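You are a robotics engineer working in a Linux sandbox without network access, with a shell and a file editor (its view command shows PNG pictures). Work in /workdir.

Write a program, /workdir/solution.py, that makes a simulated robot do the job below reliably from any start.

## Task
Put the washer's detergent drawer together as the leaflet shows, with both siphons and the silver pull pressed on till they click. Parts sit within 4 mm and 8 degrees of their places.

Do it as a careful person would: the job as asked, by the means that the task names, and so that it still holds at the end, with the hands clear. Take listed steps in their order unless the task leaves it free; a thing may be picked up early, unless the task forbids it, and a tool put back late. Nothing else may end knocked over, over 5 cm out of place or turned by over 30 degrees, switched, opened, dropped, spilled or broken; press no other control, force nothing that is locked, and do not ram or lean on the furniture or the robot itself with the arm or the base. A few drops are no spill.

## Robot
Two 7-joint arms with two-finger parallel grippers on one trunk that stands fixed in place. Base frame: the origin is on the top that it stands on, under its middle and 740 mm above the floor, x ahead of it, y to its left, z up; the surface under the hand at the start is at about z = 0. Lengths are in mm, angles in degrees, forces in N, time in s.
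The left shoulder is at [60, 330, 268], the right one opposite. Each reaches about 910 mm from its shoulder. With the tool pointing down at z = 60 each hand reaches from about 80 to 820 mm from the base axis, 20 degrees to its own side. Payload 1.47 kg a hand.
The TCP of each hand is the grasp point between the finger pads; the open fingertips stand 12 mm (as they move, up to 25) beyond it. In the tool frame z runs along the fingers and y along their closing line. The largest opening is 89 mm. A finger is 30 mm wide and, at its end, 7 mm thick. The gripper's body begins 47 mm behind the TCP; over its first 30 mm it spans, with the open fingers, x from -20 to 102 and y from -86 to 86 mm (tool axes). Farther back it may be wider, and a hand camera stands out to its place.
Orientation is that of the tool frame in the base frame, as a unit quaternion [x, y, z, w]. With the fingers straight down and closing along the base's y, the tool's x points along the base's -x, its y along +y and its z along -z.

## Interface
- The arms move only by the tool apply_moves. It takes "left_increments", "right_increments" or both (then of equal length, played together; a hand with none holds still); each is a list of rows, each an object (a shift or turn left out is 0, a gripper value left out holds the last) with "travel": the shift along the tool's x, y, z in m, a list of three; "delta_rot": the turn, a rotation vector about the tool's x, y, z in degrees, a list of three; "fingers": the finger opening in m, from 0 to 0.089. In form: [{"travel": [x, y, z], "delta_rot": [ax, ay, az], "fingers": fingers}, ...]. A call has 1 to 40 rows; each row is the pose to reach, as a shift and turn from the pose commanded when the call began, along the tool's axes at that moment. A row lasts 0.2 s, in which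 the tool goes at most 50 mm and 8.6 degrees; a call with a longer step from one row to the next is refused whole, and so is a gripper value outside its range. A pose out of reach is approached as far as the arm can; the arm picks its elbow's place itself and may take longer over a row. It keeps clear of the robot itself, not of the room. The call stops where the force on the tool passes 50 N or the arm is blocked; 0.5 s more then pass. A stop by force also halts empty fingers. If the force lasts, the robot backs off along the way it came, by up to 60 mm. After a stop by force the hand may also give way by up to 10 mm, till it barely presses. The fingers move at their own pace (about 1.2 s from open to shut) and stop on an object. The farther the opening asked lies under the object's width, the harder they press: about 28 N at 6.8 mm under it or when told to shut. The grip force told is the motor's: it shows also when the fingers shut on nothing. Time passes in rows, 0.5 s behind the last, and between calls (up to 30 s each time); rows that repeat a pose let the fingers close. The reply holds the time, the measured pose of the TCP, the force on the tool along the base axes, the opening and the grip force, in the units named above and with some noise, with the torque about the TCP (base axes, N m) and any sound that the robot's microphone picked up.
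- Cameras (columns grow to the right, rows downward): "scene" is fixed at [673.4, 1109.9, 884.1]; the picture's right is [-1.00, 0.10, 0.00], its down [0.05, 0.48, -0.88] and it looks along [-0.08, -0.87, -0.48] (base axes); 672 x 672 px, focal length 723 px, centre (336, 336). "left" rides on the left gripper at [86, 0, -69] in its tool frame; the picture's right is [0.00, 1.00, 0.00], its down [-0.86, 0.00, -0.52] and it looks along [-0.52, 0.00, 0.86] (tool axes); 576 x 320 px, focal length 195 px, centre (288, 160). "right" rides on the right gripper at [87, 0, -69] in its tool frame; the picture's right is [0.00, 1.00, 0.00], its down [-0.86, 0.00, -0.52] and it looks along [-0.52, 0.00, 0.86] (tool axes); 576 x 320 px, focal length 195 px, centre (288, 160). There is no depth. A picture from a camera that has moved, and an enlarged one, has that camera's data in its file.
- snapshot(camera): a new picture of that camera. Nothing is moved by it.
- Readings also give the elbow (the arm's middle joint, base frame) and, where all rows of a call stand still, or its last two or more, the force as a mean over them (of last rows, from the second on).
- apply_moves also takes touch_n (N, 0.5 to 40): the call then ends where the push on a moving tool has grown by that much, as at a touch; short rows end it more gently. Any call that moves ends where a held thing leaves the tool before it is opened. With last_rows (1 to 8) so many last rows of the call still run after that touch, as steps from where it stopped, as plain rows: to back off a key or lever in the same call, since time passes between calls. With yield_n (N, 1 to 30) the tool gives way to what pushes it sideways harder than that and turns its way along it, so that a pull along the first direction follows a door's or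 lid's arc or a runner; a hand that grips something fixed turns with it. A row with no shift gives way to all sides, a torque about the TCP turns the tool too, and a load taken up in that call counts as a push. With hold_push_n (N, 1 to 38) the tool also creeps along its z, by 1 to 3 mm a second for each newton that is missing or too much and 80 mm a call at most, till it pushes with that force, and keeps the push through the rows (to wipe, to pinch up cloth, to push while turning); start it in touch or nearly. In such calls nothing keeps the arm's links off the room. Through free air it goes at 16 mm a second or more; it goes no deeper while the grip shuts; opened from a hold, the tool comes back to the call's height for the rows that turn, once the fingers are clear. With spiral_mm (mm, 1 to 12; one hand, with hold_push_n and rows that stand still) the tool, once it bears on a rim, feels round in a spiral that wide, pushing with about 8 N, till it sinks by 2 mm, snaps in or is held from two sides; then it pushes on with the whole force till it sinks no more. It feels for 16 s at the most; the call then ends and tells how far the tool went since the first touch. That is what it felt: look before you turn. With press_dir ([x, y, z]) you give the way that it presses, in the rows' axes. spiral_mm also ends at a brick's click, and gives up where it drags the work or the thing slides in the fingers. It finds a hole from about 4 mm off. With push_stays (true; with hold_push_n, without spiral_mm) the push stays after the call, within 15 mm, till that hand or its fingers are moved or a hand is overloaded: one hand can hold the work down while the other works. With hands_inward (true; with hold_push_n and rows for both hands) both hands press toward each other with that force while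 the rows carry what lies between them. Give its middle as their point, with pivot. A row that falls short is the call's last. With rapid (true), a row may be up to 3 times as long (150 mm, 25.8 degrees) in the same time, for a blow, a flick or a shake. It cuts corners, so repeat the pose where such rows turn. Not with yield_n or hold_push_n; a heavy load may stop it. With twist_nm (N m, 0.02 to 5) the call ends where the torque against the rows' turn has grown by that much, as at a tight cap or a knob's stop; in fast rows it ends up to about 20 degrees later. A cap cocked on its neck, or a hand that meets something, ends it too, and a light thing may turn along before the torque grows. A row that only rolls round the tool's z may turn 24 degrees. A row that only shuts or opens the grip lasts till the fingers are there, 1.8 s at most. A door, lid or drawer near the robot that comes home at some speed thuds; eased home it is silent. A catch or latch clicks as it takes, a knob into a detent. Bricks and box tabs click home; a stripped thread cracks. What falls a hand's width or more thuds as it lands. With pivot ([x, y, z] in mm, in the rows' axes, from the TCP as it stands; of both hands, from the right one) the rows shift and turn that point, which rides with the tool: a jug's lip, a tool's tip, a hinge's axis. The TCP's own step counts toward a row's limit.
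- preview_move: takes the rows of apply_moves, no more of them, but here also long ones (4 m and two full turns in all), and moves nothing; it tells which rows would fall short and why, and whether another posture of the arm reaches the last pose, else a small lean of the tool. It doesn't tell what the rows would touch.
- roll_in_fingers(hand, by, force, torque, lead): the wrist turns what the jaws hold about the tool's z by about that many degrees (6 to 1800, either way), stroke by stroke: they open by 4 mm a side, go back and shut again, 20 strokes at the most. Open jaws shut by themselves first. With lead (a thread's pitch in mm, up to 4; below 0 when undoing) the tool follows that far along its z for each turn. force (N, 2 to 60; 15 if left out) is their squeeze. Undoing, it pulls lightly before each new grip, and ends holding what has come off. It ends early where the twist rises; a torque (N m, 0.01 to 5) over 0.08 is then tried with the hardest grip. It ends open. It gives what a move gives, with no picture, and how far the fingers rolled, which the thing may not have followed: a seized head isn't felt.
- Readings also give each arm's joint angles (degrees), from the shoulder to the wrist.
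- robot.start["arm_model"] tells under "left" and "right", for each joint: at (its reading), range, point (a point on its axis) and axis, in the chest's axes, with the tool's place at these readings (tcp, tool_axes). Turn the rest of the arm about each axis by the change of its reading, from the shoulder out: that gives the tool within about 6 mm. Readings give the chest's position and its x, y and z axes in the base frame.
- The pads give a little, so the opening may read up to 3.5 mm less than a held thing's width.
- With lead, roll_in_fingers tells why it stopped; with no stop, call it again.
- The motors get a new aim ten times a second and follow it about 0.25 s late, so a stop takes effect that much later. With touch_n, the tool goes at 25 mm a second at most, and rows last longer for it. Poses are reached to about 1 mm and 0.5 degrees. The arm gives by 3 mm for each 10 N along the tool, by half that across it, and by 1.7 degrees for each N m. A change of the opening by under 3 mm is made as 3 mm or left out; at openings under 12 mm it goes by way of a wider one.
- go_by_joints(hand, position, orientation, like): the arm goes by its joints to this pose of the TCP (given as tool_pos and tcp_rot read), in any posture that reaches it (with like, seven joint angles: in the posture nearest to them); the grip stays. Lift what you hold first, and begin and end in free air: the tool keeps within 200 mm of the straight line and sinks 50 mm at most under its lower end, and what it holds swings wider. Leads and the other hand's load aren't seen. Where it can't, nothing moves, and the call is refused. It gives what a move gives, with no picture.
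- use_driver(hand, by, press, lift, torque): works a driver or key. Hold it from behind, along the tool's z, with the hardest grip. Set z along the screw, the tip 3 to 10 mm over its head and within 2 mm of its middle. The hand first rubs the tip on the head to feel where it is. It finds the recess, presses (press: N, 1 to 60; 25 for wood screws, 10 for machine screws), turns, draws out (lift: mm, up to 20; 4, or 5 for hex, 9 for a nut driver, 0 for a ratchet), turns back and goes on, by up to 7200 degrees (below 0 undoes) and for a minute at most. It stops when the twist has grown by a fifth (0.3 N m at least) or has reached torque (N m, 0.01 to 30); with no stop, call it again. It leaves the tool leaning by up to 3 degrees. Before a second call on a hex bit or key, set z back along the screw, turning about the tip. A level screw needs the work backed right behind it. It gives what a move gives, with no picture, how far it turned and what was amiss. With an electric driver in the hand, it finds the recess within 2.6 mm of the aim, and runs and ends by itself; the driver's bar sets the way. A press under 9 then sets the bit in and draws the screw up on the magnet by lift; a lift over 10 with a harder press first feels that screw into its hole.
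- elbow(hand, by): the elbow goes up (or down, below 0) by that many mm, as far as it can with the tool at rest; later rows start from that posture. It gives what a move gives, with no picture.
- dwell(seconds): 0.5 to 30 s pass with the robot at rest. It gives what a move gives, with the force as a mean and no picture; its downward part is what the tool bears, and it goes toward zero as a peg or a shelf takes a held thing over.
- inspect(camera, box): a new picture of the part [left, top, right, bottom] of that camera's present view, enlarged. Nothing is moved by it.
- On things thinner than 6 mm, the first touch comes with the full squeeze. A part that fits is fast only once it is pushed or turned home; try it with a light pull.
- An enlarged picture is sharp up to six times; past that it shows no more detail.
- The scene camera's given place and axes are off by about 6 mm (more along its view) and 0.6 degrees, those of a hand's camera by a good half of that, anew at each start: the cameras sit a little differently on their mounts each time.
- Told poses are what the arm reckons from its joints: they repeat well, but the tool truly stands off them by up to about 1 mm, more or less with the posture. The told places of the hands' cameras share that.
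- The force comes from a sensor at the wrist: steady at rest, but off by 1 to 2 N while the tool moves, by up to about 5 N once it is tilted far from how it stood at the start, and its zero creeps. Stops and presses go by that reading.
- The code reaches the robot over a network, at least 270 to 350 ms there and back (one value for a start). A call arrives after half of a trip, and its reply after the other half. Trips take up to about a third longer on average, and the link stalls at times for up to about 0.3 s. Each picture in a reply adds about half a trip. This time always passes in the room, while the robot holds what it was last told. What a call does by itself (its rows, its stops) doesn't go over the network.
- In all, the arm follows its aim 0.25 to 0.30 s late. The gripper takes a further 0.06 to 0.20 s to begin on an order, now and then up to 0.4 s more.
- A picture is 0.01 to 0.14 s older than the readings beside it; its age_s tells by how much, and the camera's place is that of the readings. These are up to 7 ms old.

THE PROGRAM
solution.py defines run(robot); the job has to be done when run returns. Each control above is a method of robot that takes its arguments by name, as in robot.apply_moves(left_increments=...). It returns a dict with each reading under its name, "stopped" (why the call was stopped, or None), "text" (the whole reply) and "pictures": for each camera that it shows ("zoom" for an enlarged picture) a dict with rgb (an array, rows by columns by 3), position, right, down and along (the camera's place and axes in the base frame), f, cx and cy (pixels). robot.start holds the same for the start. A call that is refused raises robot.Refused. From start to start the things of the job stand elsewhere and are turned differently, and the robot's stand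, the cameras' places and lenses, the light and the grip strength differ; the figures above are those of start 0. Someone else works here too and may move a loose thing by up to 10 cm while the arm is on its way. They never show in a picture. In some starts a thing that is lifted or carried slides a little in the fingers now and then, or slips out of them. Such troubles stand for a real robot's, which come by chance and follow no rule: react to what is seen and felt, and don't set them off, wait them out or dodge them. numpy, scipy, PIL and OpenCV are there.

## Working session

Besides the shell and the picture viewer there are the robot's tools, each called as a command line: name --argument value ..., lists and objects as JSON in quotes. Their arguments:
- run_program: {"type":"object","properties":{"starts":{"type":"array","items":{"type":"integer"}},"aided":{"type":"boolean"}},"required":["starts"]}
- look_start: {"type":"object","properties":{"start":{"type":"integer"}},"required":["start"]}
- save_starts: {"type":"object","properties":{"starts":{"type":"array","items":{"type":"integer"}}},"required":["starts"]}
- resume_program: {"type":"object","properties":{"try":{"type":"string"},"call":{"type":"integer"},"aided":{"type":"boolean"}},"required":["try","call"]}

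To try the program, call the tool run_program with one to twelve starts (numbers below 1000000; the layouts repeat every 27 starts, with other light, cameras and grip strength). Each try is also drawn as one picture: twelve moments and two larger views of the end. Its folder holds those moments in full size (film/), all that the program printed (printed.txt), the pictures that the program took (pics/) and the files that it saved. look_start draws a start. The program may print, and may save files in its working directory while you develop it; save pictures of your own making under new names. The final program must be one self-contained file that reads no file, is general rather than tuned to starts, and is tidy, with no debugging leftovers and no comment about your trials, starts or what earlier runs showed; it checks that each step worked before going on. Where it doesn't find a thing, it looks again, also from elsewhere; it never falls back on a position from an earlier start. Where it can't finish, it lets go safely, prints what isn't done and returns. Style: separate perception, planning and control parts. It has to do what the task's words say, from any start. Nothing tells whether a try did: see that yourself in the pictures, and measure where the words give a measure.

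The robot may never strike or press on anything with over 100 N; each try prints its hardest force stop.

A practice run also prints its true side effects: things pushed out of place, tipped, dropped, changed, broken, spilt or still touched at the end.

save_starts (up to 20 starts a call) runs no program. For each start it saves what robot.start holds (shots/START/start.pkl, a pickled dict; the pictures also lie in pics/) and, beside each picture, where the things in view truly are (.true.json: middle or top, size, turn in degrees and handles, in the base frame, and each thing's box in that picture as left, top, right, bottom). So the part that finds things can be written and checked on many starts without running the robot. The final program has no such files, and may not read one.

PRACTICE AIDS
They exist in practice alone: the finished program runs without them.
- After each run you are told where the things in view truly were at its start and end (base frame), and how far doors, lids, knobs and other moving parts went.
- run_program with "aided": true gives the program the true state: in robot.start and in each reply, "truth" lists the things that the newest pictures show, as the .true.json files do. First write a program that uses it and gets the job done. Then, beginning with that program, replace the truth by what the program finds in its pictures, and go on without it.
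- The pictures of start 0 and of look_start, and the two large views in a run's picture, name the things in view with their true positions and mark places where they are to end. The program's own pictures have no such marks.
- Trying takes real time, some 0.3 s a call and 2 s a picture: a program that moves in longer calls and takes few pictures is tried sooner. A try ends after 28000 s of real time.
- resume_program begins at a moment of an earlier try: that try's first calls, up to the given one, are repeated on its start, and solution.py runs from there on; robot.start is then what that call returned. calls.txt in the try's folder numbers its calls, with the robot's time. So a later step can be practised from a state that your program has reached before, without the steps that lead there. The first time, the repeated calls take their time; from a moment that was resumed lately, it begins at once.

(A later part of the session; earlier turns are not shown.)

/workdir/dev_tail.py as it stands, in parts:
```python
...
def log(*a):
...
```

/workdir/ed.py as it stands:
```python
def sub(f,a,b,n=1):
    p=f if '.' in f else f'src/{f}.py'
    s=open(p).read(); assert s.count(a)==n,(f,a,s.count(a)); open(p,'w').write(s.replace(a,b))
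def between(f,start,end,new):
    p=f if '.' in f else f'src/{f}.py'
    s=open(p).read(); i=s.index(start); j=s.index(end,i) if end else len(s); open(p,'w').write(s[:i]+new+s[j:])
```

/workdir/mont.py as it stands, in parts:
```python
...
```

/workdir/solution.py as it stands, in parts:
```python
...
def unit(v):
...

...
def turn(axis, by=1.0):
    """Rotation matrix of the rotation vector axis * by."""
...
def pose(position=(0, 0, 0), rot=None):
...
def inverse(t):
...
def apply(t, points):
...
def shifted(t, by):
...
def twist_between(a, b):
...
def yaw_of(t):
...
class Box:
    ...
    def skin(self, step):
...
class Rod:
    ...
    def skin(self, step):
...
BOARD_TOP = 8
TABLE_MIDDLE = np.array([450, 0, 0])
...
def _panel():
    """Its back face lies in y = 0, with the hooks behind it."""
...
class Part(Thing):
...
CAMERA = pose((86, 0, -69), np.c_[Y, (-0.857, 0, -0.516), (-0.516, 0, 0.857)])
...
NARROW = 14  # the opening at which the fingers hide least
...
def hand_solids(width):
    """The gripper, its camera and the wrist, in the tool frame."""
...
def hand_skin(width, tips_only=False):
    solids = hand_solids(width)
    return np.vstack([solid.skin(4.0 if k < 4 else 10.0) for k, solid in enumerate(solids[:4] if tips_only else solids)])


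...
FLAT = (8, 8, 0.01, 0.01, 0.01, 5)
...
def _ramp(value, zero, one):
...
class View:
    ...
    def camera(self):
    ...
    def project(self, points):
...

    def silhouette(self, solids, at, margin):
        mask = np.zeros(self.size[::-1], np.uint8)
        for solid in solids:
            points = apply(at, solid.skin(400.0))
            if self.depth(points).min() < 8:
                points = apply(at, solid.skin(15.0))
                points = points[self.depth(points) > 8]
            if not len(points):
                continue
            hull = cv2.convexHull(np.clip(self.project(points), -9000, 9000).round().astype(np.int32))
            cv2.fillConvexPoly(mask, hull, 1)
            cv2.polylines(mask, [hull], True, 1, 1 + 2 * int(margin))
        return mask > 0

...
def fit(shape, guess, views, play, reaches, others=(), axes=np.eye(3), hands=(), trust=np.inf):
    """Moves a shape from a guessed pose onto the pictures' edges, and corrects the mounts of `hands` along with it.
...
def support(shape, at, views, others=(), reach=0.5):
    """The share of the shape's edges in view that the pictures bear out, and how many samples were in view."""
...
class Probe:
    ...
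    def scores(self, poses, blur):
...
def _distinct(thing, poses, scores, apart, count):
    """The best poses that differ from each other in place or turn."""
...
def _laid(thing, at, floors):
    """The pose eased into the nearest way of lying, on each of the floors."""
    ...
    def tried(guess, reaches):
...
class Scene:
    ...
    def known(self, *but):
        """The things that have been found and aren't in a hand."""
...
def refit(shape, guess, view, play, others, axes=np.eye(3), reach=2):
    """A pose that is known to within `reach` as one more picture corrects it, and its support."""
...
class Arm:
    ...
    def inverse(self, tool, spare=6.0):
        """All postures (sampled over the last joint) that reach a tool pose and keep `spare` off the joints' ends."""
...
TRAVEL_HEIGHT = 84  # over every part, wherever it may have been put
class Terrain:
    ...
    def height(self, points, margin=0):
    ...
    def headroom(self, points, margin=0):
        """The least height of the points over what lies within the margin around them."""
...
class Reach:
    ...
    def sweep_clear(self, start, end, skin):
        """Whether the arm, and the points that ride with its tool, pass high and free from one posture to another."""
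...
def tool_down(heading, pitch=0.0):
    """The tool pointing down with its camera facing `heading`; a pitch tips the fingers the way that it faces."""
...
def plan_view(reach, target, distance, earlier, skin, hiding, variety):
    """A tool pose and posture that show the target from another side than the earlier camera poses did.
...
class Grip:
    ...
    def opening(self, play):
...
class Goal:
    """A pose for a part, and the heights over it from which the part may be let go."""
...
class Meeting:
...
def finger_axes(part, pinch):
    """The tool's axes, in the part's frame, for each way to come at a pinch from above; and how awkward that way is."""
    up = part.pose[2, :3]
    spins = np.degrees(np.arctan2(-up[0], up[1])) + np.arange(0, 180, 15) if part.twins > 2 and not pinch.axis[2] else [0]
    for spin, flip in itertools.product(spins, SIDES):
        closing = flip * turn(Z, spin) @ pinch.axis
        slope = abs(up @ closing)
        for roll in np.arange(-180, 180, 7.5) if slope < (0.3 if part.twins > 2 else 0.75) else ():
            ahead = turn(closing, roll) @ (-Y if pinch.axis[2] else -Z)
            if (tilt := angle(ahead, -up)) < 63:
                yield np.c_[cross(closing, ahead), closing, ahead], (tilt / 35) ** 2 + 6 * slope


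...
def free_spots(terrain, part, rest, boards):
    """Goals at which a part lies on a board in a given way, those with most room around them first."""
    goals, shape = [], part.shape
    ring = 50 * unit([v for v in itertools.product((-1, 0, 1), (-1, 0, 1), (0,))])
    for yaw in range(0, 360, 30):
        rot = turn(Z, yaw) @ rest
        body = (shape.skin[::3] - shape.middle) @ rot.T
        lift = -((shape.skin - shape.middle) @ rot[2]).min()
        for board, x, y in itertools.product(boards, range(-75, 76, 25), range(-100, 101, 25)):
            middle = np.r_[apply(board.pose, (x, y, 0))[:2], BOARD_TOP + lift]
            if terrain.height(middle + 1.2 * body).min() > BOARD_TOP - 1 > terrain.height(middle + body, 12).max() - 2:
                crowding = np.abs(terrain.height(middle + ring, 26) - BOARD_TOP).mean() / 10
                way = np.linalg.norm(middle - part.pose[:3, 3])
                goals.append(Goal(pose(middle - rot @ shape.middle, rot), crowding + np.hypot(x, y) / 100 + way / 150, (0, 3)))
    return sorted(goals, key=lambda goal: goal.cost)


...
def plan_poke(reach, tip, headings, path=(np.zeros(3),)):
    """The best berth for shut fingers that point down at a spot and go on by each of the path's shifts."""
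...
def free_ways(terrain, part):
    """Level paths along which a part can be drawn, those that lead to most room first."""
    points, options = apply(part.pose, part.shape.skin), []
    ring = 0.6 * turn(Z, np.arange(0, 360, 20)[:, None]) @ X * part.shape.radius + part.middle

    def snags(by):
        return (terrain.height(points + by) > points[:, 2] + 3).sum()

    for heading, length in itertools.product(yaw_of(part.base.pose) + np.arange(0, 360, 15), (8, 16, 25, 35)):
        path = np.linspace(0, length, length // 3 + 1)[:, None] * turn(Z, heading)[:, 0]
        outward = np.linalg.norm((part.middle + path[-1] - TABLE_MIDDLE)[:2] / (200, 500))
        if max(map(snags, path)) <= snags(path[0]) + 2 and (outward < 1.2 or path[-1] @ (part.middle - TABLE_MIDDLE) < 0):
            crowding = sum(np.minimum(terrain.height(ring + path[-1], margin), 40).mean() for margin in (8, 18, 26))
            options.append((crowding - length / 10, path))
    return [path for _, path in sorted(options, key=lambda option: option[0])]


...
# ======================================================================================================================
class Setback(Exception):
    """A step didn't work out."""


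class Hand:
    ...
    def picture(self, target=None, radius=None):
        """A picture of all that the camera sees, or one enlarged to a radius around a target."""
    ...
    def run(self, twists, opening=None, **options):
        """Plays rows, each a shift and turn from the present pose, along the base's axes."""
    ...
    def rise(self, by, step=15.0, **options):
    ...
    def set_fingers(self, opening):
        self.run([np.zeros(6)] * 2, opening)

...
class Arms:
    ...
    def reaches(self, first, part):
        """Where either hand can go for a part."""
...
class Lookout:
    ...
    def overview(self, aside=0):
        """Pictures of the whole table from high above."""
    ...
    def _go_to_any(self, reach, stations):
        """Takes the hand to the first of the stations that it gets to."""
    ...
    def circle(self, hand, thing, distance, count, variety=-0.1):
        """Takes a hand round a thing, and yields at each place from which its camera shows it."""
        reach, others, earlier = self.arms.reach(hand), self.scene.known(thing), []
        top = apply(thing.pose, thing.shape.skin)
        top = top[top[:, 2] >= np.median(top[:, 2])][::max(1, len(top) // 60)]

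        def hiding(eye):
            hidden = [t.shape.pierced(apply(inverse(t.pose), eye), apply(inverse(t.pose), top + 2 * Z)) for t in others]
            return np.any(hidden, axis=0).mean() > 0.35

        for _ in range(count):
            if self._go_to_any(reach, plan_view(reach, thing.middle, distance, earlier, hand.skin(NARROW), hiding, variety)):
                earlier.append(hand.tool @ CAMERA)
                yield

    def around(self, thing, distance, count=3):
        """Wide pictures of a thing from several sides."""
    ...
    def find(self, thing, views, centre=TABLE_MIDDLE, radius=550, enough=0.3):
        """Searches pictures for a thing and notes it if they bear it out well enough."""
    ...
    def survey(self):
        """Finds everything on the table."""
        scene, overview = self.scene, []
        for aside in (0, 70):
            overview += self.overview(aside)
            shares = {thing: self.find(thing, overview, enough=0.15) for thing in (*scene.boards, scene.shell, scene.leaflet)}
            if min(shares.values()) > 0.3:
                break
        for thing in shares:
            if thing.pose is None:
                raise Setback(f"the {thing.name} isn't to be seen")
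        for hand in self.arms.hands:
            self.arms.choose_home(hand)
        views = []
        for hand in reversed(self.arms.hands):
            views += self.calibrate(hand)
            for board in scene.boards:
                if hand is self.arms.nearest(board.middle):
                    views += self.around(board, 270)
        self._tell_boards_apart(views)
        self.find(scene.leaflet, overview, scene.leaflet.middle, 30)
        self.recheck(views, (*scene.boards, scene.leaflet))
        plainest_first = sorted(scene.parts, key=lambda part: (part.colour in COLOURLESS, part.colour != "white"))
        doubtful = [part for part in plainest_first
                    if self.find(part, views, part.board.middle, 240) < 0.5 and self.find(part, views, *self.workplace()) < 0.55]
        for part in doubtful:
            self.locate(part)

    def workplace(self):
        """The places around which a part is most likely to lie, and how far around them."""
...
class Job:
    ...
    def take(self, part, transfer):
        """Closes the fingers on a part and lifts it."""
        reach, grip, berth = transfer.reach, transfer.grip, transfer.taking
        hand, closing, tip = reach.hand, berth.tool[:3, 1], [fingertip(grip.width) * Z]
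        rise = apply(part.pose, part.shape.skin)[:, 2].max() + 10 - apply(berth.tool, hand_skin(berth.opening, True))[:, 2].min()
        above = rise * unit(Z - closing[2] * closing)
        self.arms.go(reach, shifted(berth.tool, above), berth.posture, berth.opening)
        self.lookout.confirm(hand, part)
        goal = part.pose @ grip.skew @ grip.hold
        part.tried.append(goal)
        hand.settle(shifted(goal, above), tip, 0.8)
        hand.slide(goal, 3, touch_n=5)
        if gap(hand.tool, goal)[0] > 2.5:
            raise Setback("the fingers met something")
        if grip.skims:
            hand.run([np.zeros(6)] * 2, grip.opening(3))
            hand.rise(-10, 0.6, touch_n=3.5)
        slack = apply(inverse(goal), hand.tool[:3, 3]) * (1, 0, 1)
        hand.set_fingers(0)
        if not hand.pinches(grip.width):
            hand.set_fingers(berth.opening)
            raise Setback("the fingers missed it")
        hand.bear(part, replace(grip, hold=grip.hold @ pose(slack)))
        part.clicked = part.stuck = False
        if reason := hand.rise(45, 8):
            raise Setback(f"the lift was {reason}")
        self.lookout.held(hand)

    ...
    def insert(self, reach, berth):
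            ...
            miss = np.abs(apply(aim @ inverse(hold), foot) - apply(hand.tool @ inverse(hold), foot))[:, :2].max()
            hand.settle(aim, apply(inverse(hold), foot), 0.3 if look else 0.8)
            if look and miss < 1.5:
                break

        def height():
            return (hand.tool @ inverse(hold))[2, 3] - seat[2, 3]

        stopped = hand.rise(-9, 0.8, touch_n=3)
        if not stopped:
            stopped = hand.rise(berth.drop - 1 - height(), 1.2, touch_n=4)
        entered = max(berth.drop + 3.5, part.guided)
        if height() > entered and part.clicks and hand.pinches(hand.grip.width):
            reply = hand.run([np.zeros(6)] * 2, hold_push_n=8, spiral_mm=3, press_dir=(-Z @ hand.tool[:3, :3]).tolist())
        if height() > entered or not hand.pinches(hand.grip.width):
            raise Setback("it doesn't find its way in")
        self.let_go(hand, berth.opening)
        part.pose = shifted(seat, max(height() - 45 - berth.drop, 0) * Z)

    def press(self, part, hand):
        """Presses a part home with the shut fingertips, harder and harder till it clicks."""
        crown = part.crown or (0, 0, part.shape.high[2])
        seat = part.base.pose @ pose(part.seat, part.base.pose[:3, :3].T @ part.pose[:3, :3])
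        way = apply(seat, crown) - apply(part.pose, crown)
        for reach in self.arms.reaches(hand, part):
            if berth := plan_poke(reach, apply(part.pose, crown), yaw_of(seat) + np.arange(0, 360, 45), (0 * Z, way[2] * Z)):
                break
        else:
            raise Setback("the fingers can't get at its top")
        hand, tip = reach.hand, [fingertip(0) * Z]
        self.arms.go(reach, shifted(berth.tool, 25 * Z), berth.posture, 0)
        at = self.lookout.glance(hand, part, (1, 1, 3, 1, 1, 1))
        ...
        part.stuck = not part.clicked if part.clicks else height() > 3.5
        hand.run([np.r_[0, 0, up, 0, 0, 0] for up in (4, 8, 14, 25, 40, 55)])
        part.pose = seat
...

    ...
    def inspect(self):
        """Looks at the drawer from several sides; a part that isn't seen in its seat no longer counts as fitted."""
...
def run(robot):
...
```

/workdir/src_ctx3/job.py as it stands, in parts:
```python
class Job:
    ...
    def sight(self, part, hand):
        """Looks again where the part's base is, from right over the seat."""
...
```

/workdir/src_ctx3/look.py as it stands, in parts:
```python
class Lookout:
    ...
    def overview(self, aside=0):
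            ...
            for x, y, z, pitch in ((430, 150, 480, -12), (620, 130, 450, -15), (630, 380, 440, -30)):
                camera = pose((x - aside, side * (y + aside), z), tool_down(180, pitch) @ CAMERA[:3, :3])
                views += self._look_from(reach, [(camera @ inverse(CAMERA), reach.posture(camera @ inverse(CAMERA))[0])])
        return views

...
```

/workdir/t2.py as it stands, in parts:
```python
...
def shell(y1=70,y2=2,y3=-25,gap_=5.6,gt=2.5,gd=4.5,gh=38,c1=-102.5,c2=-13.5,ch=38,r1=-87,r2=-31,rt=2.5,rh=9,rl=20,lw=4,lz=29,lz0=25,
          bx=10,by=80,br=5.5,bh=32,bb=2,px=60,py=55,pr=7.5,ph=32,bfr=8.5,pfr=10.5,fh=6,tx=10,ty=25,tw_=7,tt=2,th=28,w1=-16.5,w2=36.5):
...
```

```bash
cd /workdir && export OMP_NUM_THREADS=1 OPENBLAS_NUM_THREADS=1 && cat off.py && (python t58.py sieve 38,170,280 0 > o1.txt 2>&1 & python t58.py sieve 38,170,280 1 > o2.txt 2>&1; wait; cat o1.txt o2.txt | sort)
```

```text
import pickle,sys,os,time,glob
import numpy as np
np.set_printoptions(precision=2,suppress=True,linewidth=220)
for f in 'geom parts vision scene kin room grasp hand look job'.split():
    if os.path.exists(f'src/{f}.py'): exec(compile(open(f'src/{f}.py').read(),f'src/{f}.py','exec'))
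class FakeRobot:
    def __init__(s,n): s.start=pickle.load(open(f'shots/{n}/start.pkl','rb'))
from PIL import Image, ImageDraw
from mont import mont
class FH:
    def __init__(s,n): s.name=n; s.mount=np.eye(4); s.white=np.float32([0.02,-0.07]); s.part=None; s.other=None
def load(run):
    log,truth=pickle.load(open(f'runs/{run}/log.pkl','rb')); H={n:FH(n) for n in ('left','right')}; V=[]
    for z in log:
        h=H[z['hand']]; h.tool,h.width=z['tool'],z['width']; z['rgb']=cv2.imdecode(z['png'],1)
        v=View(z,h); v.tag=z['tag']; v.truth=z.get('truth'); V.append(v)
    return H,V,truth
TN={'shell':'detergent drawer shell','leaflet':'detergent drawer leaflet','front panel':'drawer front panel','silver pull':'silver drawer pull'}
def tn(t): return TN.get(t.name,t.name)
def overlay(v,items,scale=1,mask=True):
    im=v.rgb.copy()
    if mask: im[~v.clear]=im[~v.clear]//2+np.uint8([0,0,100])
    im=cv2.resize(im,None,fx=scale,fy=scale,interpolation=cv2.INTER_CUBIC)
    for shape,T in items:
        if T is None: continue
        P,t,o,outl,idx=shape.visible_edges(apply(inverse(T),v.camera[:3,3]))
        for u,ol in zip((v.project(apply(T,P))+.5)*scale-.5,outl):
            if abs(u).max()<5000: cv2.circle(im,tuple(int(x) for x in np.round(u*16)),12,(255,0,0) if ol else (0,255,255),-1,cv2.LINE_AA,4)
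    return Image.fromarray(im)

def err(t,at,T):
    c=apply(at,t.shape.middle); tr=T[tn(t)]
    tilt=np.degrees(np.arccos(np.clip(at[2,2],-1,1)))
    dy=(yaw_of(at)-tr['yaw']+180/t.twins)%(360/t.twins)-180/t.twins
    return f"d={np.linalg.norm(c-tr['centre']):5.1f} dz={c[2]-tr['centre'][2]:4.1f} tilt {tilt:4.0f}/{tr['tilt']:3.0f} dyaw {dy:5.1f}"
def whiten(H,V,shell):
    for h in H.values():
        h.white=np.median(np.vstack([v.chroma()[v.silhouette(shell.shape.solids,shell.pose,0)&v.clear] for v in V if v.hand is h and v.tag.startswith('shell')]),axis=0)

def log(*a): print(*a)
def truth(*a): return ''
def load2(run):
    """views of a dev run, each with its own frozen hand"""
    L,T=pickle.load(open(f'runs/{run}/log.pkl','rb')); V=[]
    for z in L:
        h=FH(z['hand']); h.tool,h.width,h.mount,h.white=z['tool'],z['width'],z['mount'],z['white']; z['rgb']=cv2.imdecode(z['png'],1)
        if z['rgb'] is None or z['rgb'].ndim<3: V.append(None); continue
        v=View(z,h); v.truth=z['truth']; v.poses=z['poses']; v.call=z['call']; V.append(v)
    return V
def scene_at(v):
    sc=Scene()
    for t in (sc.leaflet,*sc.boards,sc.shell,*sc.parts): t.pose=v.poses.get(t.name)
    return sc
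def show(V,ids,cols=3,size=500,out='pics/m.png',only=None):
    ims=[]
    for i in ids:
        sc=scene_at(V[i]); ims.append(overlay(V[i],[(t.shape,t.pose) for t in sc.known() if only is None or any(o in t.name for o in only)],mask=False))
    mont(ims,out,cols,size,ids)
019_start10 dark sieve 170 200 BAD share 0.40 rank 1.51 tilt 5 probe 0.31/0.40 | true tilt 4 z 33 share 0.56 n 383 probe 0.30/0.39 rank 1.57 3s
019_start10 dark sieve 280 206 OK  share 0.61 rank 1.86 tilt 4 probe 0.27/0.39 | true tilt 4 z 33 share 0.61 n 566 probe 0.27/0.39 rank 1.65 10s
019_start24 dark sieve 38 143 OK  share 0.77 rank 2.40 tilt 4 probe 0.48/0.50 | true tilt 4 z 34 share 0.77 n 292 probe 0.48/0.50 rank 2.19 4s
019_start4 dark sieve 38 218 OK  share 0.61 rank 1.90 tilt 91 probe 0.40/0.36 | true tilt 91 z 9 share 0.61 n 367 probe 0.40/0.36 rank 1.82 4s
019_start7 dark sieve 38 248 OK  share 0.67 rank 2.10 tilt 92 probe 0.44/0.35 | true tilt 90 z 10 share 0.70 n 340 probe 0.43/0.38 rank 2.01 4s
022_start21 dark sieve 38 116 OK  share 0.84 rank 2.58 tilt 0 probe 0.48/0.49 | true tilt 0 z 34 share 0.85 n 344 probe 0.47/0.45 rank 2.36 4s
025_start47 dark sieve 38 120 OK  share 0.74 rank 2.43 tilt 1 probe 0.50/0.55 | true tilt 1 z 33 share 0.74 n 346 probe 0.50/0.55 rank 2.22 4s
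026_start27 dark sieve 170 162 BAD share 0.72 rank 2.06 tilt 67 probe 0.48/0.61 | true tilt 68 z 11 share 0.47 n 400 probe 0.36/0.40 rank 1.50 3s
026_start27 dark sieve 280 168 OK  share 0.50 rank 1.53 tilt 83 probe 0.26/0.31 | true tilt 74 z 11 share 0.52 n 981 probe 0.26/0.31 rank 1.55 11s
026_start29 dark sieve 38 279 OK  share 0.72 rank 2.14 tilt 1 probe 0.17/0.18 | true tilt 1 z 31 share 0.72 n 345 probe 0.17/0.18 rank 1.59 3s
026_start32 dark sieve 38 157 OK  share 0.69 rank 1.93 tilt 91 probe 0.35/0.32 | true tilt 91 z 10 share 0.69 n 296 probe 0.35/0.32 rank 1.84 3s
026_start33 dark sieve 38 169 OK  share 0.83 rank 2.45 tilt 3 probe 0.45/0.46 | true tilt 3 z 34 share 0.83 n 287 probe 0.45/0.46 rank 2.25 4s
026_start36 dark sieve 38 176 OK  share 0.82 rank 2.57 tilt 0 probe 0.50/0.48 | true tilt 0 z 35 share 0.82 n 345 probe 0.49/0.48 rank 2.36 4s
026_start36 dark sieve 38 185 OK  share 0.76 rank 2.31 tilt 1 probe 0.24/0.36 | true tilt 1 z 30 share 0.77 n 266 probe 0.24/0.36 rank 1.77 3s
026_start41 dark sieve 170 196 BAD share 0.71 rank 1.89 tilt 5 probe 0.42/0.52 | true tilt 92 z 3 share 0.39 n 407 probe 0.18/0.21 rank 1.03 3s
026_start41 dark sieve 280 202 BAD share 0.28 rank 1.28 tilt 2 probe 0.26/0.33 | true tilt 90 z 3 share 0.46 n 504 probe 0.13/0.16 rank 1.11 10s
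026_start44 dark sieve 170 162 BAD share 0.53 rank 1.74 tilt 19 probe 0.41/0.51 | true tilt 89 z 6 share 0.62 n 290 probe 0.26/0.30 rank 1.56 3s
026_start44 dark sieve 280 168 BAD share 0.41 rank 1.28 tilt 1 probe -0.01/-0.03 | true tilt 89 z 6 share 0.54 n 497 probe 0.13/0.18 rank 1.25 10s
026_start44 dark sieve 38 159 BAD share 0.53 rank 1.75 tilt 2 probe 0.14/0.17 | true tilt 89 z 6 share 0.64 n 300 probe 0.28/0.21 rank 1.64 3s
026_start46 dark sieve 38 177 OK  share 0.68 rank 2.17 tilt 91 probe 0.48/0.43 | true tilt 91 z 9 share 0.68 n 363 probe 0.48/0.43 rank 2.09 4s
```

```bash
cd /workdir && for f in geom parts vision scene kin room grasp hand look job; do awk -v f=$f 'length > 120 && !/# dev$/ {print f":"NR": "$0}' src/$f.py; done
```

```text
parts:199:         Part("front panel", _panel(), "white", (up, lying, turn(X, -90)), seat=(0, -114.9, 1), lead_in=20, stand_off=(0, -3.5, 0),
parts:259:     return np.vstack([solid.skin(4.0 if k < 4 else 10.0) for k, solid in enumerate(solids[:4] if tips_only else solids)])
vision:71:         ends = self.project(apply(thing.pose, points[:, None] + 0.6 * thing.shape.step * np.stack([tangents, -tangents], 1)))
vision:72:         return cv2.polylines(mask, np.clip(ends, -9000, 9000).round().astype(np.int32), False, 1, 1 + int(self.f / 150)) > 0
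vision:97:             return _ramp(np.abs((hue - middle + 180) % 360 - 180), 1.5 * spread, spread) * _ramp(saturation, faint, full)
vision:128:     """Points on a thing's edges, the picture's normals to them, and how far off and how plain the picture's edges are."""
vision:166:     best = np.clip((np.sqrt(plain * peaks / (peaks + 0.2)) * np.exp(-0.5 * (steps / sigma) ** 2)).argmax(axis=1), 1, len(steps) - 2)
vision:402:     """How deep the points reach into the table or a board, or how far they float from everything, beyond a small error."""
vision:427:         poses = _distinct(thing, poses, scores + 0.7 * probe.scores(poses, blur), blur, int(count + max(count, 8) * spare))
vision:474:         results += [tried(guess, (1, 0.7, 0.5, 0.4)) for r in results[:3] for guess in _laid(thing, r[1], (0, BOARD_TOP))]
scene:32:     """How the part sits in the fingers, where it can have sunk or, if that doesn't fit, slid and swung; with its support."""
scene:36:     slidings = [(pose((x, 0, z), turn(Y, swing)), (3, 1, 3, 0.7, 5, 0.7), 0.12 + np.linalg.norm([x, z, swing / 2]) / 200)
scene:64:         at, share = refit(part.shape, shifted(part.pose, tool[:3, :3] @ slide), view, (2.5, 2.5, 2.5, 1.5, 1.5, 1.5), others)
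scene:107:     scores = np.array([sum(plainness(part.shape, way, view, others) for view in views) + 0.3 * way[2, 2] for way in ways])
kin:49:         """Postures on the way from one to another, so close together that the robot takes the direct way between them."""
kin:63:         outline = np.vstack([ring + 120 * Z * (ring[:, 2:] > 0)] + [(x, 0, z) for x in (-47, 47) for z in range(15, 125, 15)])
room:11:         extent = np.vstack([TABLE_MIDDLE] + [apply(thing.pose, thing.shape.skin) for thing in things])[:, :2].astype(int)
room:99:             cost = (swivel / 20) ** 2 + (q[:, 2] / 90) ** 2 + (q[:, 4] / 110) ** 2 + np.abs(q - self.hand.joints).sum(axis=1) / 300
room:118:         """Postures in short legs from one to another that keep the tool on the straight way, and its skin over a level."""
room:138:                 if all(stop is not None for stop in stops) and all(self.sweep_clear(*leg, skin) for leg in itertools.pairwise(stops)):
room:165:             fresh = min([np.linalg.norm(sight - unit(target - c[:3, 3])) + max(variety, 0) * np.linalg.norm(rot - c[:3, :3])
room:172:         if points[:, 2].min() > TRAVEL_HEIGHT + 3 and reach.terrain.headroom(points, 26) > 30 and not hiding(camera[:3, 3]):
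grasp:79:     spins = np.degrees(np.arctan2(-up[0], up[1])) + np.arange(0, 180, 15) if part.twins > 2 and not pinch.axis[2] else [0]
grasp:255:     """Free poses in the air between the arms for a part that two hands hold, with each tool pointing inward and down."""
grasp:264:         for x, y, extra in itertools.product((450, 380, 520), (0, -130, 130), (0, 70, 160)) if tools[:, 2].max() < 0.1 else ():
grasp:321:     """The best way to begin with a part; the second arm, and passing it between both, count where the first is awkward."""
grasp:346:                 goals.append(Goal(pose(middle - rot @ shape.middle, rot), crowding + np.hypot(x, y) / 100 + way / 150, (0, 3)))
grasp:380:         if max(map(snags, path)) <= snags(path[0]) + 2 and (outward < 1.2 or path[-1] @ (part.middle - TABLE_MIDDLE) < 0):
hand:62:             reply = self.robot.inspect(camera=self.name, box=np.r_[middle - half, middle + half].round().astype(int).tolist())
hand:94:                 reason = self.run([twist + np.r_[0, 0, height, 0, 0, 0] for height in (8, 8, 5, 2, 0)], touch_n=10)["stopped"]
look:15:                 tool = pose((x - aside, side * (y + aside), z), tool_down(180, pitch) @ CAMERA[:3, :3]) @ inverse(CAMERA)
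look:39:             if self._go_to_any(reach, plan_view(reach, thing.middle, distance, earlier, hand.skin(NARROW), hiding, variety)):
look:67:             at = fit(shell.shape, shell.pose, wide + close, FLAT, (6, 6, 4, 4, 2.5, 2.5, 1.5, 1, 0.7, 0.5, 0.4), hands=[hand])
look:84:             shares = {thing: self.find(thing, overview, enough=0.15) for thing in (*scene.boards, scene.shell, scene.leaflet)}
look:103:                     if self.find(part, views, part.board.middle, 240) < 0.5 and self.find(part, views, *self.workplace()) < 0.55]
look:127:                 views = [view for place in (*scene.boards, scene.shell) for view in self.around(place, 220 + 40 * attempt)]
look:150:             more = [] if sure else [hand.picture(thing.middle, thing.shape.radius + 8) for _ in itertools.islice(stations, 1)]
look:169:         at, share = refit(part.shape, part.pose, hand.picture(part.middle, part.shape.radius + 10), play, self.scene.known(part))
look:194:         """Corrects the pose of the shell, and of a base that is fitted to it, by one picture; tells if they are there."""
job:82:         rise = apply(part.pose, part.shape.skin)[:, 2].max() + 10 - apply(berth.tool, hand_skin(berth.opening, True))[:, 2].min()
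job:218:             if berth := plan_poke(reach, apply(part.pose, crown), yaw_of(seat) + np.arange(0, 360, 45), (0 * Z, way[2] * Z)):
```

```bash
cd /workdir && cp -r src src_ctx10a && cat > tidy1.py <<'EOF'
exec(open('ed.py').read())
sub('parts','''        Part("front panel", _panel(), "white", (up, lying, turn(X, -90)), seat=(0, -114.9, 1), lead_in=20, stand_off=(0, -3.5, 0),
             crown=(0, -7, 58), pinches=panel_pinches, mark="hooks"),''','''        Part("front panel", _panel(), "white", (up, lying, turn(X, -90)), seat=(0, -114.9, 1), lead_in=20,
             stand_off=(0, -3.5, 0), crown=(0, -7, 58), pinches=panel_pinches, mark="hooks"),''')
sub('parts','''    solids = hand_solids(width)
    return np.vstack([solid.skin(4.0 if k < 4 else 10.0) for k, solid in enumerate(solids[:4] if tips_only else solids)])''','''    solids = hand_solids(width)[:4 if tips_only else None]
    return np.vstack([solid.skin(4.0 if k < 4 else 10.0) for k, solid in enumerate(solids)])''')
sub('vision','''        ends = self.project(apply(thing.pose, points[:, None] + 0.6 * thing.shape.step * np.stack([tangents, -tangents], 1)))
        return cv2.polylines(mask, np.clip(ends, -9000, 9000).round().astype(np.int32), False, 1, 1 + int(self.f / 150)) > 0
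''','''        ends = points[:, None] + 0.6 * thing.shape.step * np.stack([tangents, -tangents], 1)
        return cv2.polylines(mask, self._corners(apply(thing.pose, ends)), False, 1, 1 + int(self.f / 150)) > 0
''')
sub('vision','''            hull = cv2.convexHull(np.clip(self.project(points), -9000, 9000).round().astype(np.int32))
''','''            hull = cv2.convexHull(self._corners(points))
''')
sub('vision','''    def silhouette(self, solids, at, margin):
''','''    def _corners(self, points):
        return np.clip(self.project(points), -9000, 9000).round().astype(np.int32)

    def silhouette(self, solids, at, margin):
''')
sub('vision','''            return _ramp(np.abs((hue - middle + 180) % 360 - 180), 1.5 * spread, spread) * _ramp(saturation, faint, full)
''','''            off = np.abs((hue - middle + 180) % 360 - 180)
            return _ramp(off, 1.5 * spread, spread) * _ramp(saturation, faint, full)
''')
sub('vision','''"""Points on a thing's edges, the picture's normals to them, and how far off and how plain the picture's edges are."""''','''"""Points on a thing's edges, their normals in the picture, and how far off and how plain its edges are there."""''')
sub('vision','''    best = np.clip((np.sqrt(plain * peaks / (peaks + 0.2)) * np.exp(-0.5 * (steps / sigma) ** 2)).argmax(axis=1), 1, len(steps) - 2)
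''','''    merit = np.sqrt(plain * peaks / (peaks + 0.2)) * np.exp(-0.5 * (steps / sigma) ** 2)
    best = np.clip(merit.argmax(axis=1), 1, len(steps) - 2)
''')
sub('vision','''"""How deep the points reach into the table or a board, or how far they float from everything, beyond a small error."""''','''"""How deep the points reach into the table or a board, or how far they float, beyond a small error."""''')
sub('vision','''        poses = _distinct(thing, poses, scores + 0.7 * probe.scores(poses, blur), blur, int(count + max(count, 8) * spare))
''','''        scores += 0.7 * probe.scores(poses, blur)
        poses = _distinct(thing, poses, scores, blur, int(count + max(count, 8) * spare))
''')
sub('vision','''        results += [tried(guess, (1, 0.7, 0.5, 0.4)) for r in results[:3] for guess in _laid(thing, r[1], (0, BOARD_TOP))]
''','''        laid = [guess for _, at, _ in results[:3] for guess in _laid(thing, at, (0, BOARD_TOP))]
        results += [tried(guess, (1, 0.7, 0.5, 0.4)) for guess in laid]
''')
sub('scene','''"""How the part sits in the fingers, where it can have sunk or, if that doesn't fit, slid and swung; with its support."""''','''"""How the part sits in the fingers, where it can have sunk or else slid and swung; with its support."""''')
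sub('scene','''    slidings = [(pose((x, 0, z), turn(Y, swing)), (3, 1, 3, 0.7, 5, 0.7), 0.12 + np.linalg.norm([x, z, swing / 2]) / 200)
                for x, z, swing in itertools.product((0, -4, 4, -9, 9), (0, -4, 4, 9), (0, -10, 10))]''','''    slidings = [(pose((x, 0, z), turn(Y, by)), (3, 1, 3, 0.7, 5, 0.7), 0.12 + np.linalg.norm([x, z, by / 2]) / 200)
                for x, z, by in itertools.product((0, -4, 4, -9, 9), (0, -4, 4, 9), (0, -10, 10))]''')
sub('scene','''        at, share = refit(part.shape, shifted(part.pose, tool[:3, :3] @ slide), view, (2.5, 2.5, 2.5, 1.5, 1.5, 1.5), others)
''','''        guess = shifted(part.pose, tool[:3, :3] @ slide)
        at, share = refit(part.shape, guess, view, (2.5, 2.5, 2.5, 1.5, 1.5, 1.5), others)
''')
sub('scene','''    scores = np.array([sum(plainness(part.shape, way, view, others) for view in views) + 0.3 * way[2, 2] for way in ways])
''','''    scores = np.array([sum(plainness(part.shape, way, view, others) for view in views) for way in ways])
    scores += [0.3 * way[2, 2] for way in ways]
''')
sub('kin','''"""Postures on the way from one to another, so close together that the robot takes the direct way between them."""''','''"""Postures on the way from one to another, so close that the robot takes the direct way between them."""''')
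sub('kin','''        outline = np.vstack([ring + 120 * Z * (ring[:, 2:] > 0)] + [(x, 0, z) for x in (-47, 47) for z in range(15, 125, 15)])
''','''        flanks = [(x, 0, z) for x in (-47, 47) for z in range(15, 125, 15)]
        outline = np.vstack([ring + 120 * Z * (ring[:, 2:] > 0), flanks])
''')
sub('room','''        extent = np.vstack([TABLE_MIDDLE] + [apply(thing.pose, thing.shape.skin) for thing in things])[:, :2].astype(int)
''','''        extent = np.vstack([TABLE_MIDDLE] + [apply(t.pose, t.shape.skin) for t in things])[:, :2].astype(int)
''')
sub('room','''            cost = (swivel / 20) ** 2 + (q[:, 2] / 90) ** 2 + (q[:, 4] / 110) ** 2 + np.abs(q - self.hand.joints).sum(axis=1) / 300
''','''            cost = (swivel / 20) ** 2 + (q[:, 2] / 90) ** 2 + (q[:, 4] / 110) ** 2
            cost += np.abs(q - self.hand.joints).sum(axis=1) / 300
''')
sub('room','''"""Postures in short legs from one to another that keep the tool on the straight way, and its skin over a level."""''','''"""Postures between two others that keep the tool on the straight way, and its skin over a level."""''')
sub('room','''                if all(stop is not None for stop in stops) and all(self.sweep_clear(*leg, skin) for leg in itertools.pairwise(stops)):
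''','''                if (all(stop is not None for stop in stops)
                        and all(self.sweep_clear(*leg, skin) for leg in itertools.pairwise(stops))):
''')
sub('room','''            fresh = min([np.linalg.norm(sight - unit(target - c[:3, 3])) + max(variety, 0) * np.linalg.norm(rot - c[:3, :3])
                         for c in earlier], default=-sight[2])
''','''            fresh = min([np.linalg.norm(sight - unit(target - c[:3, 3]))
                         + max(variety, 0) * np.linalg.norm(rot - c[:3, :3]) for c in earlier], default=-sight[2])
''')
sub('room','''        if points[:, 2].min() > TRAVEL_HEIGHT + 3 and reach.terrain.headroom(points, 26) > 30 and not hiding(camera[:3, 3]):
''','''        free = points[:, 2].min() > TRAVEL_HEIGHT + 3 and reach.terrain.headroom(points, 26) > 30
        if free and not hiding(camera[:3, 3]):
''')
sub('grasp','''    up = part.pose[2, :3]
    spins = np.degrees(np.arctan2(-up[0], up[1])) + np.arange(0, 180, 15) if part.twins > 2 and not pinch.axis[2] else [0]
''','''    up, any_side = part.pose[2, :3], part.twins > 2 and not pinch.axis[2]
    spins = np.degrees(np.arctan2(-up[0], up[1])) + np.arange(0, 180, 15) if any_side else [0]
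''')
sub('grasp','''"""Free poses in the air between the arms for a part that two hands hold, with each tool pointing inward and down."""''','''"""Free poses in the air for a part that two hands hold, with each tool pointing inward and down."""''')
sub('grasp','''        for x, y, extra in itertools.product((450, 380, 520), (0, -130, 130), (0, 70, 160)) if tools[:, 2].max() < 0.1 else ():
''','''        if tools[:, 2].max() >= 0.1:
            continue
        for x, y, extra in itertools.product((450, 380, 520), (0, -130, 130), (0, 70, 160)):
''')
sub('grasp','''"""The best way to begin with a part; the second arm, and passing it between both, count where the first is awkward."""''','''"""The best way to begin with a part; the second arm, or both of them, count where the first is awkward."""''')
sub('grasp','''                way = np.linalg.norm(middle - part.pose[:3, 3])
                goals.append(Goal(pose(middle - rot @ shape.middle, rot), crowding + np.hypot(x, y) / 100 + way / 150, (0, 3)))
''','''                cost = crowding + np.hypot(x, y) / 100 + np.linalg.norm(middle - part.pose[:3, 3]) / 150
                goals.append(Goal(pose(middle - rot @ shape.middle, rot), cost, (0, 3)))
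''')
sub('grasp','''        outward = np.linalg.norm((part.middle + path[-1] - TABLE_MIDDLE)[:2] / (200, 500))
        if max(map(snags, path)) <= snags(path[0]) + 2 and (outward < 1.2 or path[-1] @ (part.middle - TABLE_MIDDLE) < 0):
''','''        out = part.middle - TABLE_MIDDLE
        safe = np.linalg.norm((out + path[-1])[:2] / (200, 500)) < 1.2 or path[-1] @ out < 0
        if safe and max(map(snags, path)) <= snags(path[0]) + 2:
''')
sub('hand','''            reply = self.robot.inspect(camera=self.name, box=np.r_[middle - half, middle + half].round().astype(int).tolist())
''','''            box = np.r_[middle - half, middle + half].round().astype(int).tolist()
            reply = self.robot.inspect(camera=self.name, box=box)
''')
sub('hand','''                reason = self.run([twist + np.r_[0, 0, height, 0, 0, 0] for height in (8, 8, 5, 2, 0)], touch_n=10)["stopped"]
''','''                reason = self.run([twist + height * UPWARD for height in (8, 8, 5, 2, 0)], touch_n=10)["stopped"]
''')
sub('hand','''class Setback(Exception):''','''STILL, UPWARD = np.zeros(6), np.eye(6)[2]  # twists of the tool


class Setback(Exception):''')
sub('hand','''self.run([np.zeros(6)] * 2, opening)''','''self.run([STILL] * 2, opening)''')
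sub('job','''hand.run([np.zeros(6)] * 2, grip.opening(3))''','''hand.set_fingers(grip.opening(3))''')
sub('job','''            reply = hand.run([np.zeros(6)] * 2, hold_push_n=8, spiral_mm=3, press_dir=(-Z @ hand.tool[:3, :3]).tolist())
            log("SPIRAL", height(), reply["stopped"], twist_between''','''            hand.run([STILL] * 2, hold_push_n=8, spiral_mm=3, press_dir=(-Z @ hand.tool[:3, :3]).tolist())
            log("SPIRAL", height(), twist_between''')
sub('job','''hand.run([np.r_[0, 0, up, 0, 0, 0] for up in (4, 8, 14, 25, 40, 55)])''','''hand.run([up * UPWARD for up in (4, 8, 14, 25, 40, 55)])''')
sub('job','''        stopped = hand.rise(-9, 0.8, touch_n=3)
        log("lead", height(), bool(stopped), hand.force, twist_between(hand.tool @ inverse(hold), seat))  # dev
        if not stopped:
            stopped = hand.rise(berth.drop - 1 - height(), 1.2, touch_n=4)
            log("in", height(), bool(stopped), hand.force, twist_between(hand.tool @ inverse(hold), seat))  # dev
''','''        if not hand.rise(-9, 0.8, touch_n=3):
            log("lead", height(), hand.force, twist_between(hand.tool @ inverse(hold), seat))  # dev
            hand.rise(berth.drop - 1 - height(), 1.2, touch_n=4)
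        log("in", height(), hand.force, twist_between(hand.tool @ inverse(hold), seat))  # dev
''')
sub('look','''                tool = pose((x - aside, side * (y + aside), z), tool_down(180, pitch) @ CAMERA[:3, :3]) @ inverse(CAMERA)
''','''                camera = pose((x - aside, side * (y + aside), z), tool_down(180, pitch) @ CAMERA[:3, :3])
                tool = camera @ inverse(CAMERA)
''')
sub('look','''            if self._go_to_any(reach, plan_view(reach, thing.middle, distance, earlier, hand.skin(NARROW), hiding, variety)):
''','''            stations = plan_view(reach, thing.middle, distance, earlier, hand.skin(NARROW), hiding, variety)
            if self._go_to_any(reach, stations):
''')
sub('look','''            at = fit(shell.shape, shell.pose, wide + close, FLAT, (6, 6, 4, 4, 2.5, 2.5, 1.5, 1, 0.7, 0.5, 0.4), hands=[hand])
''','''            reaches = 6, 6, 4, 4, 2.5, 2.5, 1.5, 1, 0.7, 0.5, 0.4
            at = fit(shell.shape, shell.pose, wide + close, FLAT, reaches, hands=[hand])
''')
sub('look','''        scene, overview = self.scene, []
        for aside in (0, 70):
            overview += self.overview(aside)
            shares = {thing: self.find(thing, overview, enough=0.15) for thing in (*scene.boards, scene.shell, scene.leaflet)}
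            if min(shares.values()) > 0.3:
                break
        for thing in shares:
''','''        scene, overview = self.scene, []
        large = *scene.boards, scene.shell, scene.leaflet
        for aside in (0, 70):
            overview += self.overview(aside)
            if min([self.find(thing, overview, enough=0.15) for thing in large]) > 0.3:
                break
        for thing in large:
''')
sub('look','''        doubtful = [part for part in plainest_first
                    if self.find(part, views, part.board.middle, 240) < 0.5 and self.find(part, views, *self.workplace()) < 0.55]
''','''        doubtful = [part for part in plainest_first if self.find(part, views, part.board.middle, 240) < 0.5
                    and self.find(part, views, *self.workplace()) < 0.55]
''')
sub('look','''                views = [view for place in (*scene.boards, scene.shell) for view in self.around(place, 220 + 40 * attempt)]
''','''                places = *scene.boards, scene.shell
                views = [view for place in places for view in self.around(place, 220 + 40 * attempt)]
''')
sub('look','''            more = [] if sure else [hand.picture(thing.middle, thing.shape.radius + 8) for _ in itertools.islice(stations, 1)]
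            if not more:
                break
            close += more
''','''            if sure or not next(stations, None):
                break
            close.append(hand.picture(thing.middle, thing.shape.radius + 8))
''')
sub('look','''                earlier.append(hand.tool @ CAMERA)
                yield
''','''                earlier.append(hand.tool @ CAMERA)
                yield len(earlier)
''')
sub('look','''"""Takes a hand round a thing, and yields at each place from which its camera shows it."""''','''"""Takes a hand round a thing, and counts off each place from which its camera shows it."""''')
sub('look','''        at, share = refit(part.shape, part.pose, hand.picture(part.middle, part.shape.radius + 10), play, self.scene.known(part))
''','''        view = hand.picture(part.middle, part.shape.radius + 10)
        at, share = refit(part.shape, part.pose, view, play, self.scene.known(part))
''')
sub('look','''"""Corrects the pose of the shell, and of a base that is fitted to it, by one picture; tells if they are there."""''','''"""Corrects the poses of the shell and of a base that hangs on it by one picture; tells if they are there."""''')
sub('job','''        rise = apply(part.pose, part.shape.skin)[:, 2].max() + 10 - apply(berth.tool, hand_skin(berth.opening, True))[:, 2].min()
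        above = rise * unit(Z - closing[2] * closing)
''','''        top, lowest = apply(part.pose, part.shape.skin)[:, 2].max(), apply(berth.tool, hand_skin(berth.opening, True))[:, 2].min()
        above = (top + 10 - lowest) * unit(Z - closing[2] * closing)
'''.replace('''        top, lowest = apply(part.pose, part.shape.skin)[:, 2].max(), apply(berth.tool, hand_skin(berth.opening, True))[:, 2].min()
''','''        top = apply(part.pose, part.shape.skin)[:, 2].max()
        lowest = apply(berth.tool, hand_skin(berth.opening, True))[:, 2].min()
'''))
sub('job','''        for reach in self.arms.reaches(hand, part):
            if berth := plan_poke(reach, apply(part.pose, crown), yaw_of(seat) + np.arange(0, 360, 45), (0 * Z, way[2] * Z)):
''','''        headings = yaw_of(seat) + np.arange(0, 360, 45)
        for reach in self.arms.reaches(hand, part):
            if berth := plan_poke(reach, apply(part.pose, crown), headings, (0 * Z, way[2] * Z)):
''')
EOF
python tidy1.py && python build.py final && awk 'length > 120' solution.py; grep -n "DEBUG\|log(\|truth" solution.py
```

```text
2443 lines
555:        return np.log(cv2.GaussianBlur(self.rgb.astype(np.float32), (0, 0), 0.8) + 20)
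757:        sigma, kept = 1.3 ** round(np.log(max(sigma, 1.0)) / np.log(1.3)), self.maps[k]
```

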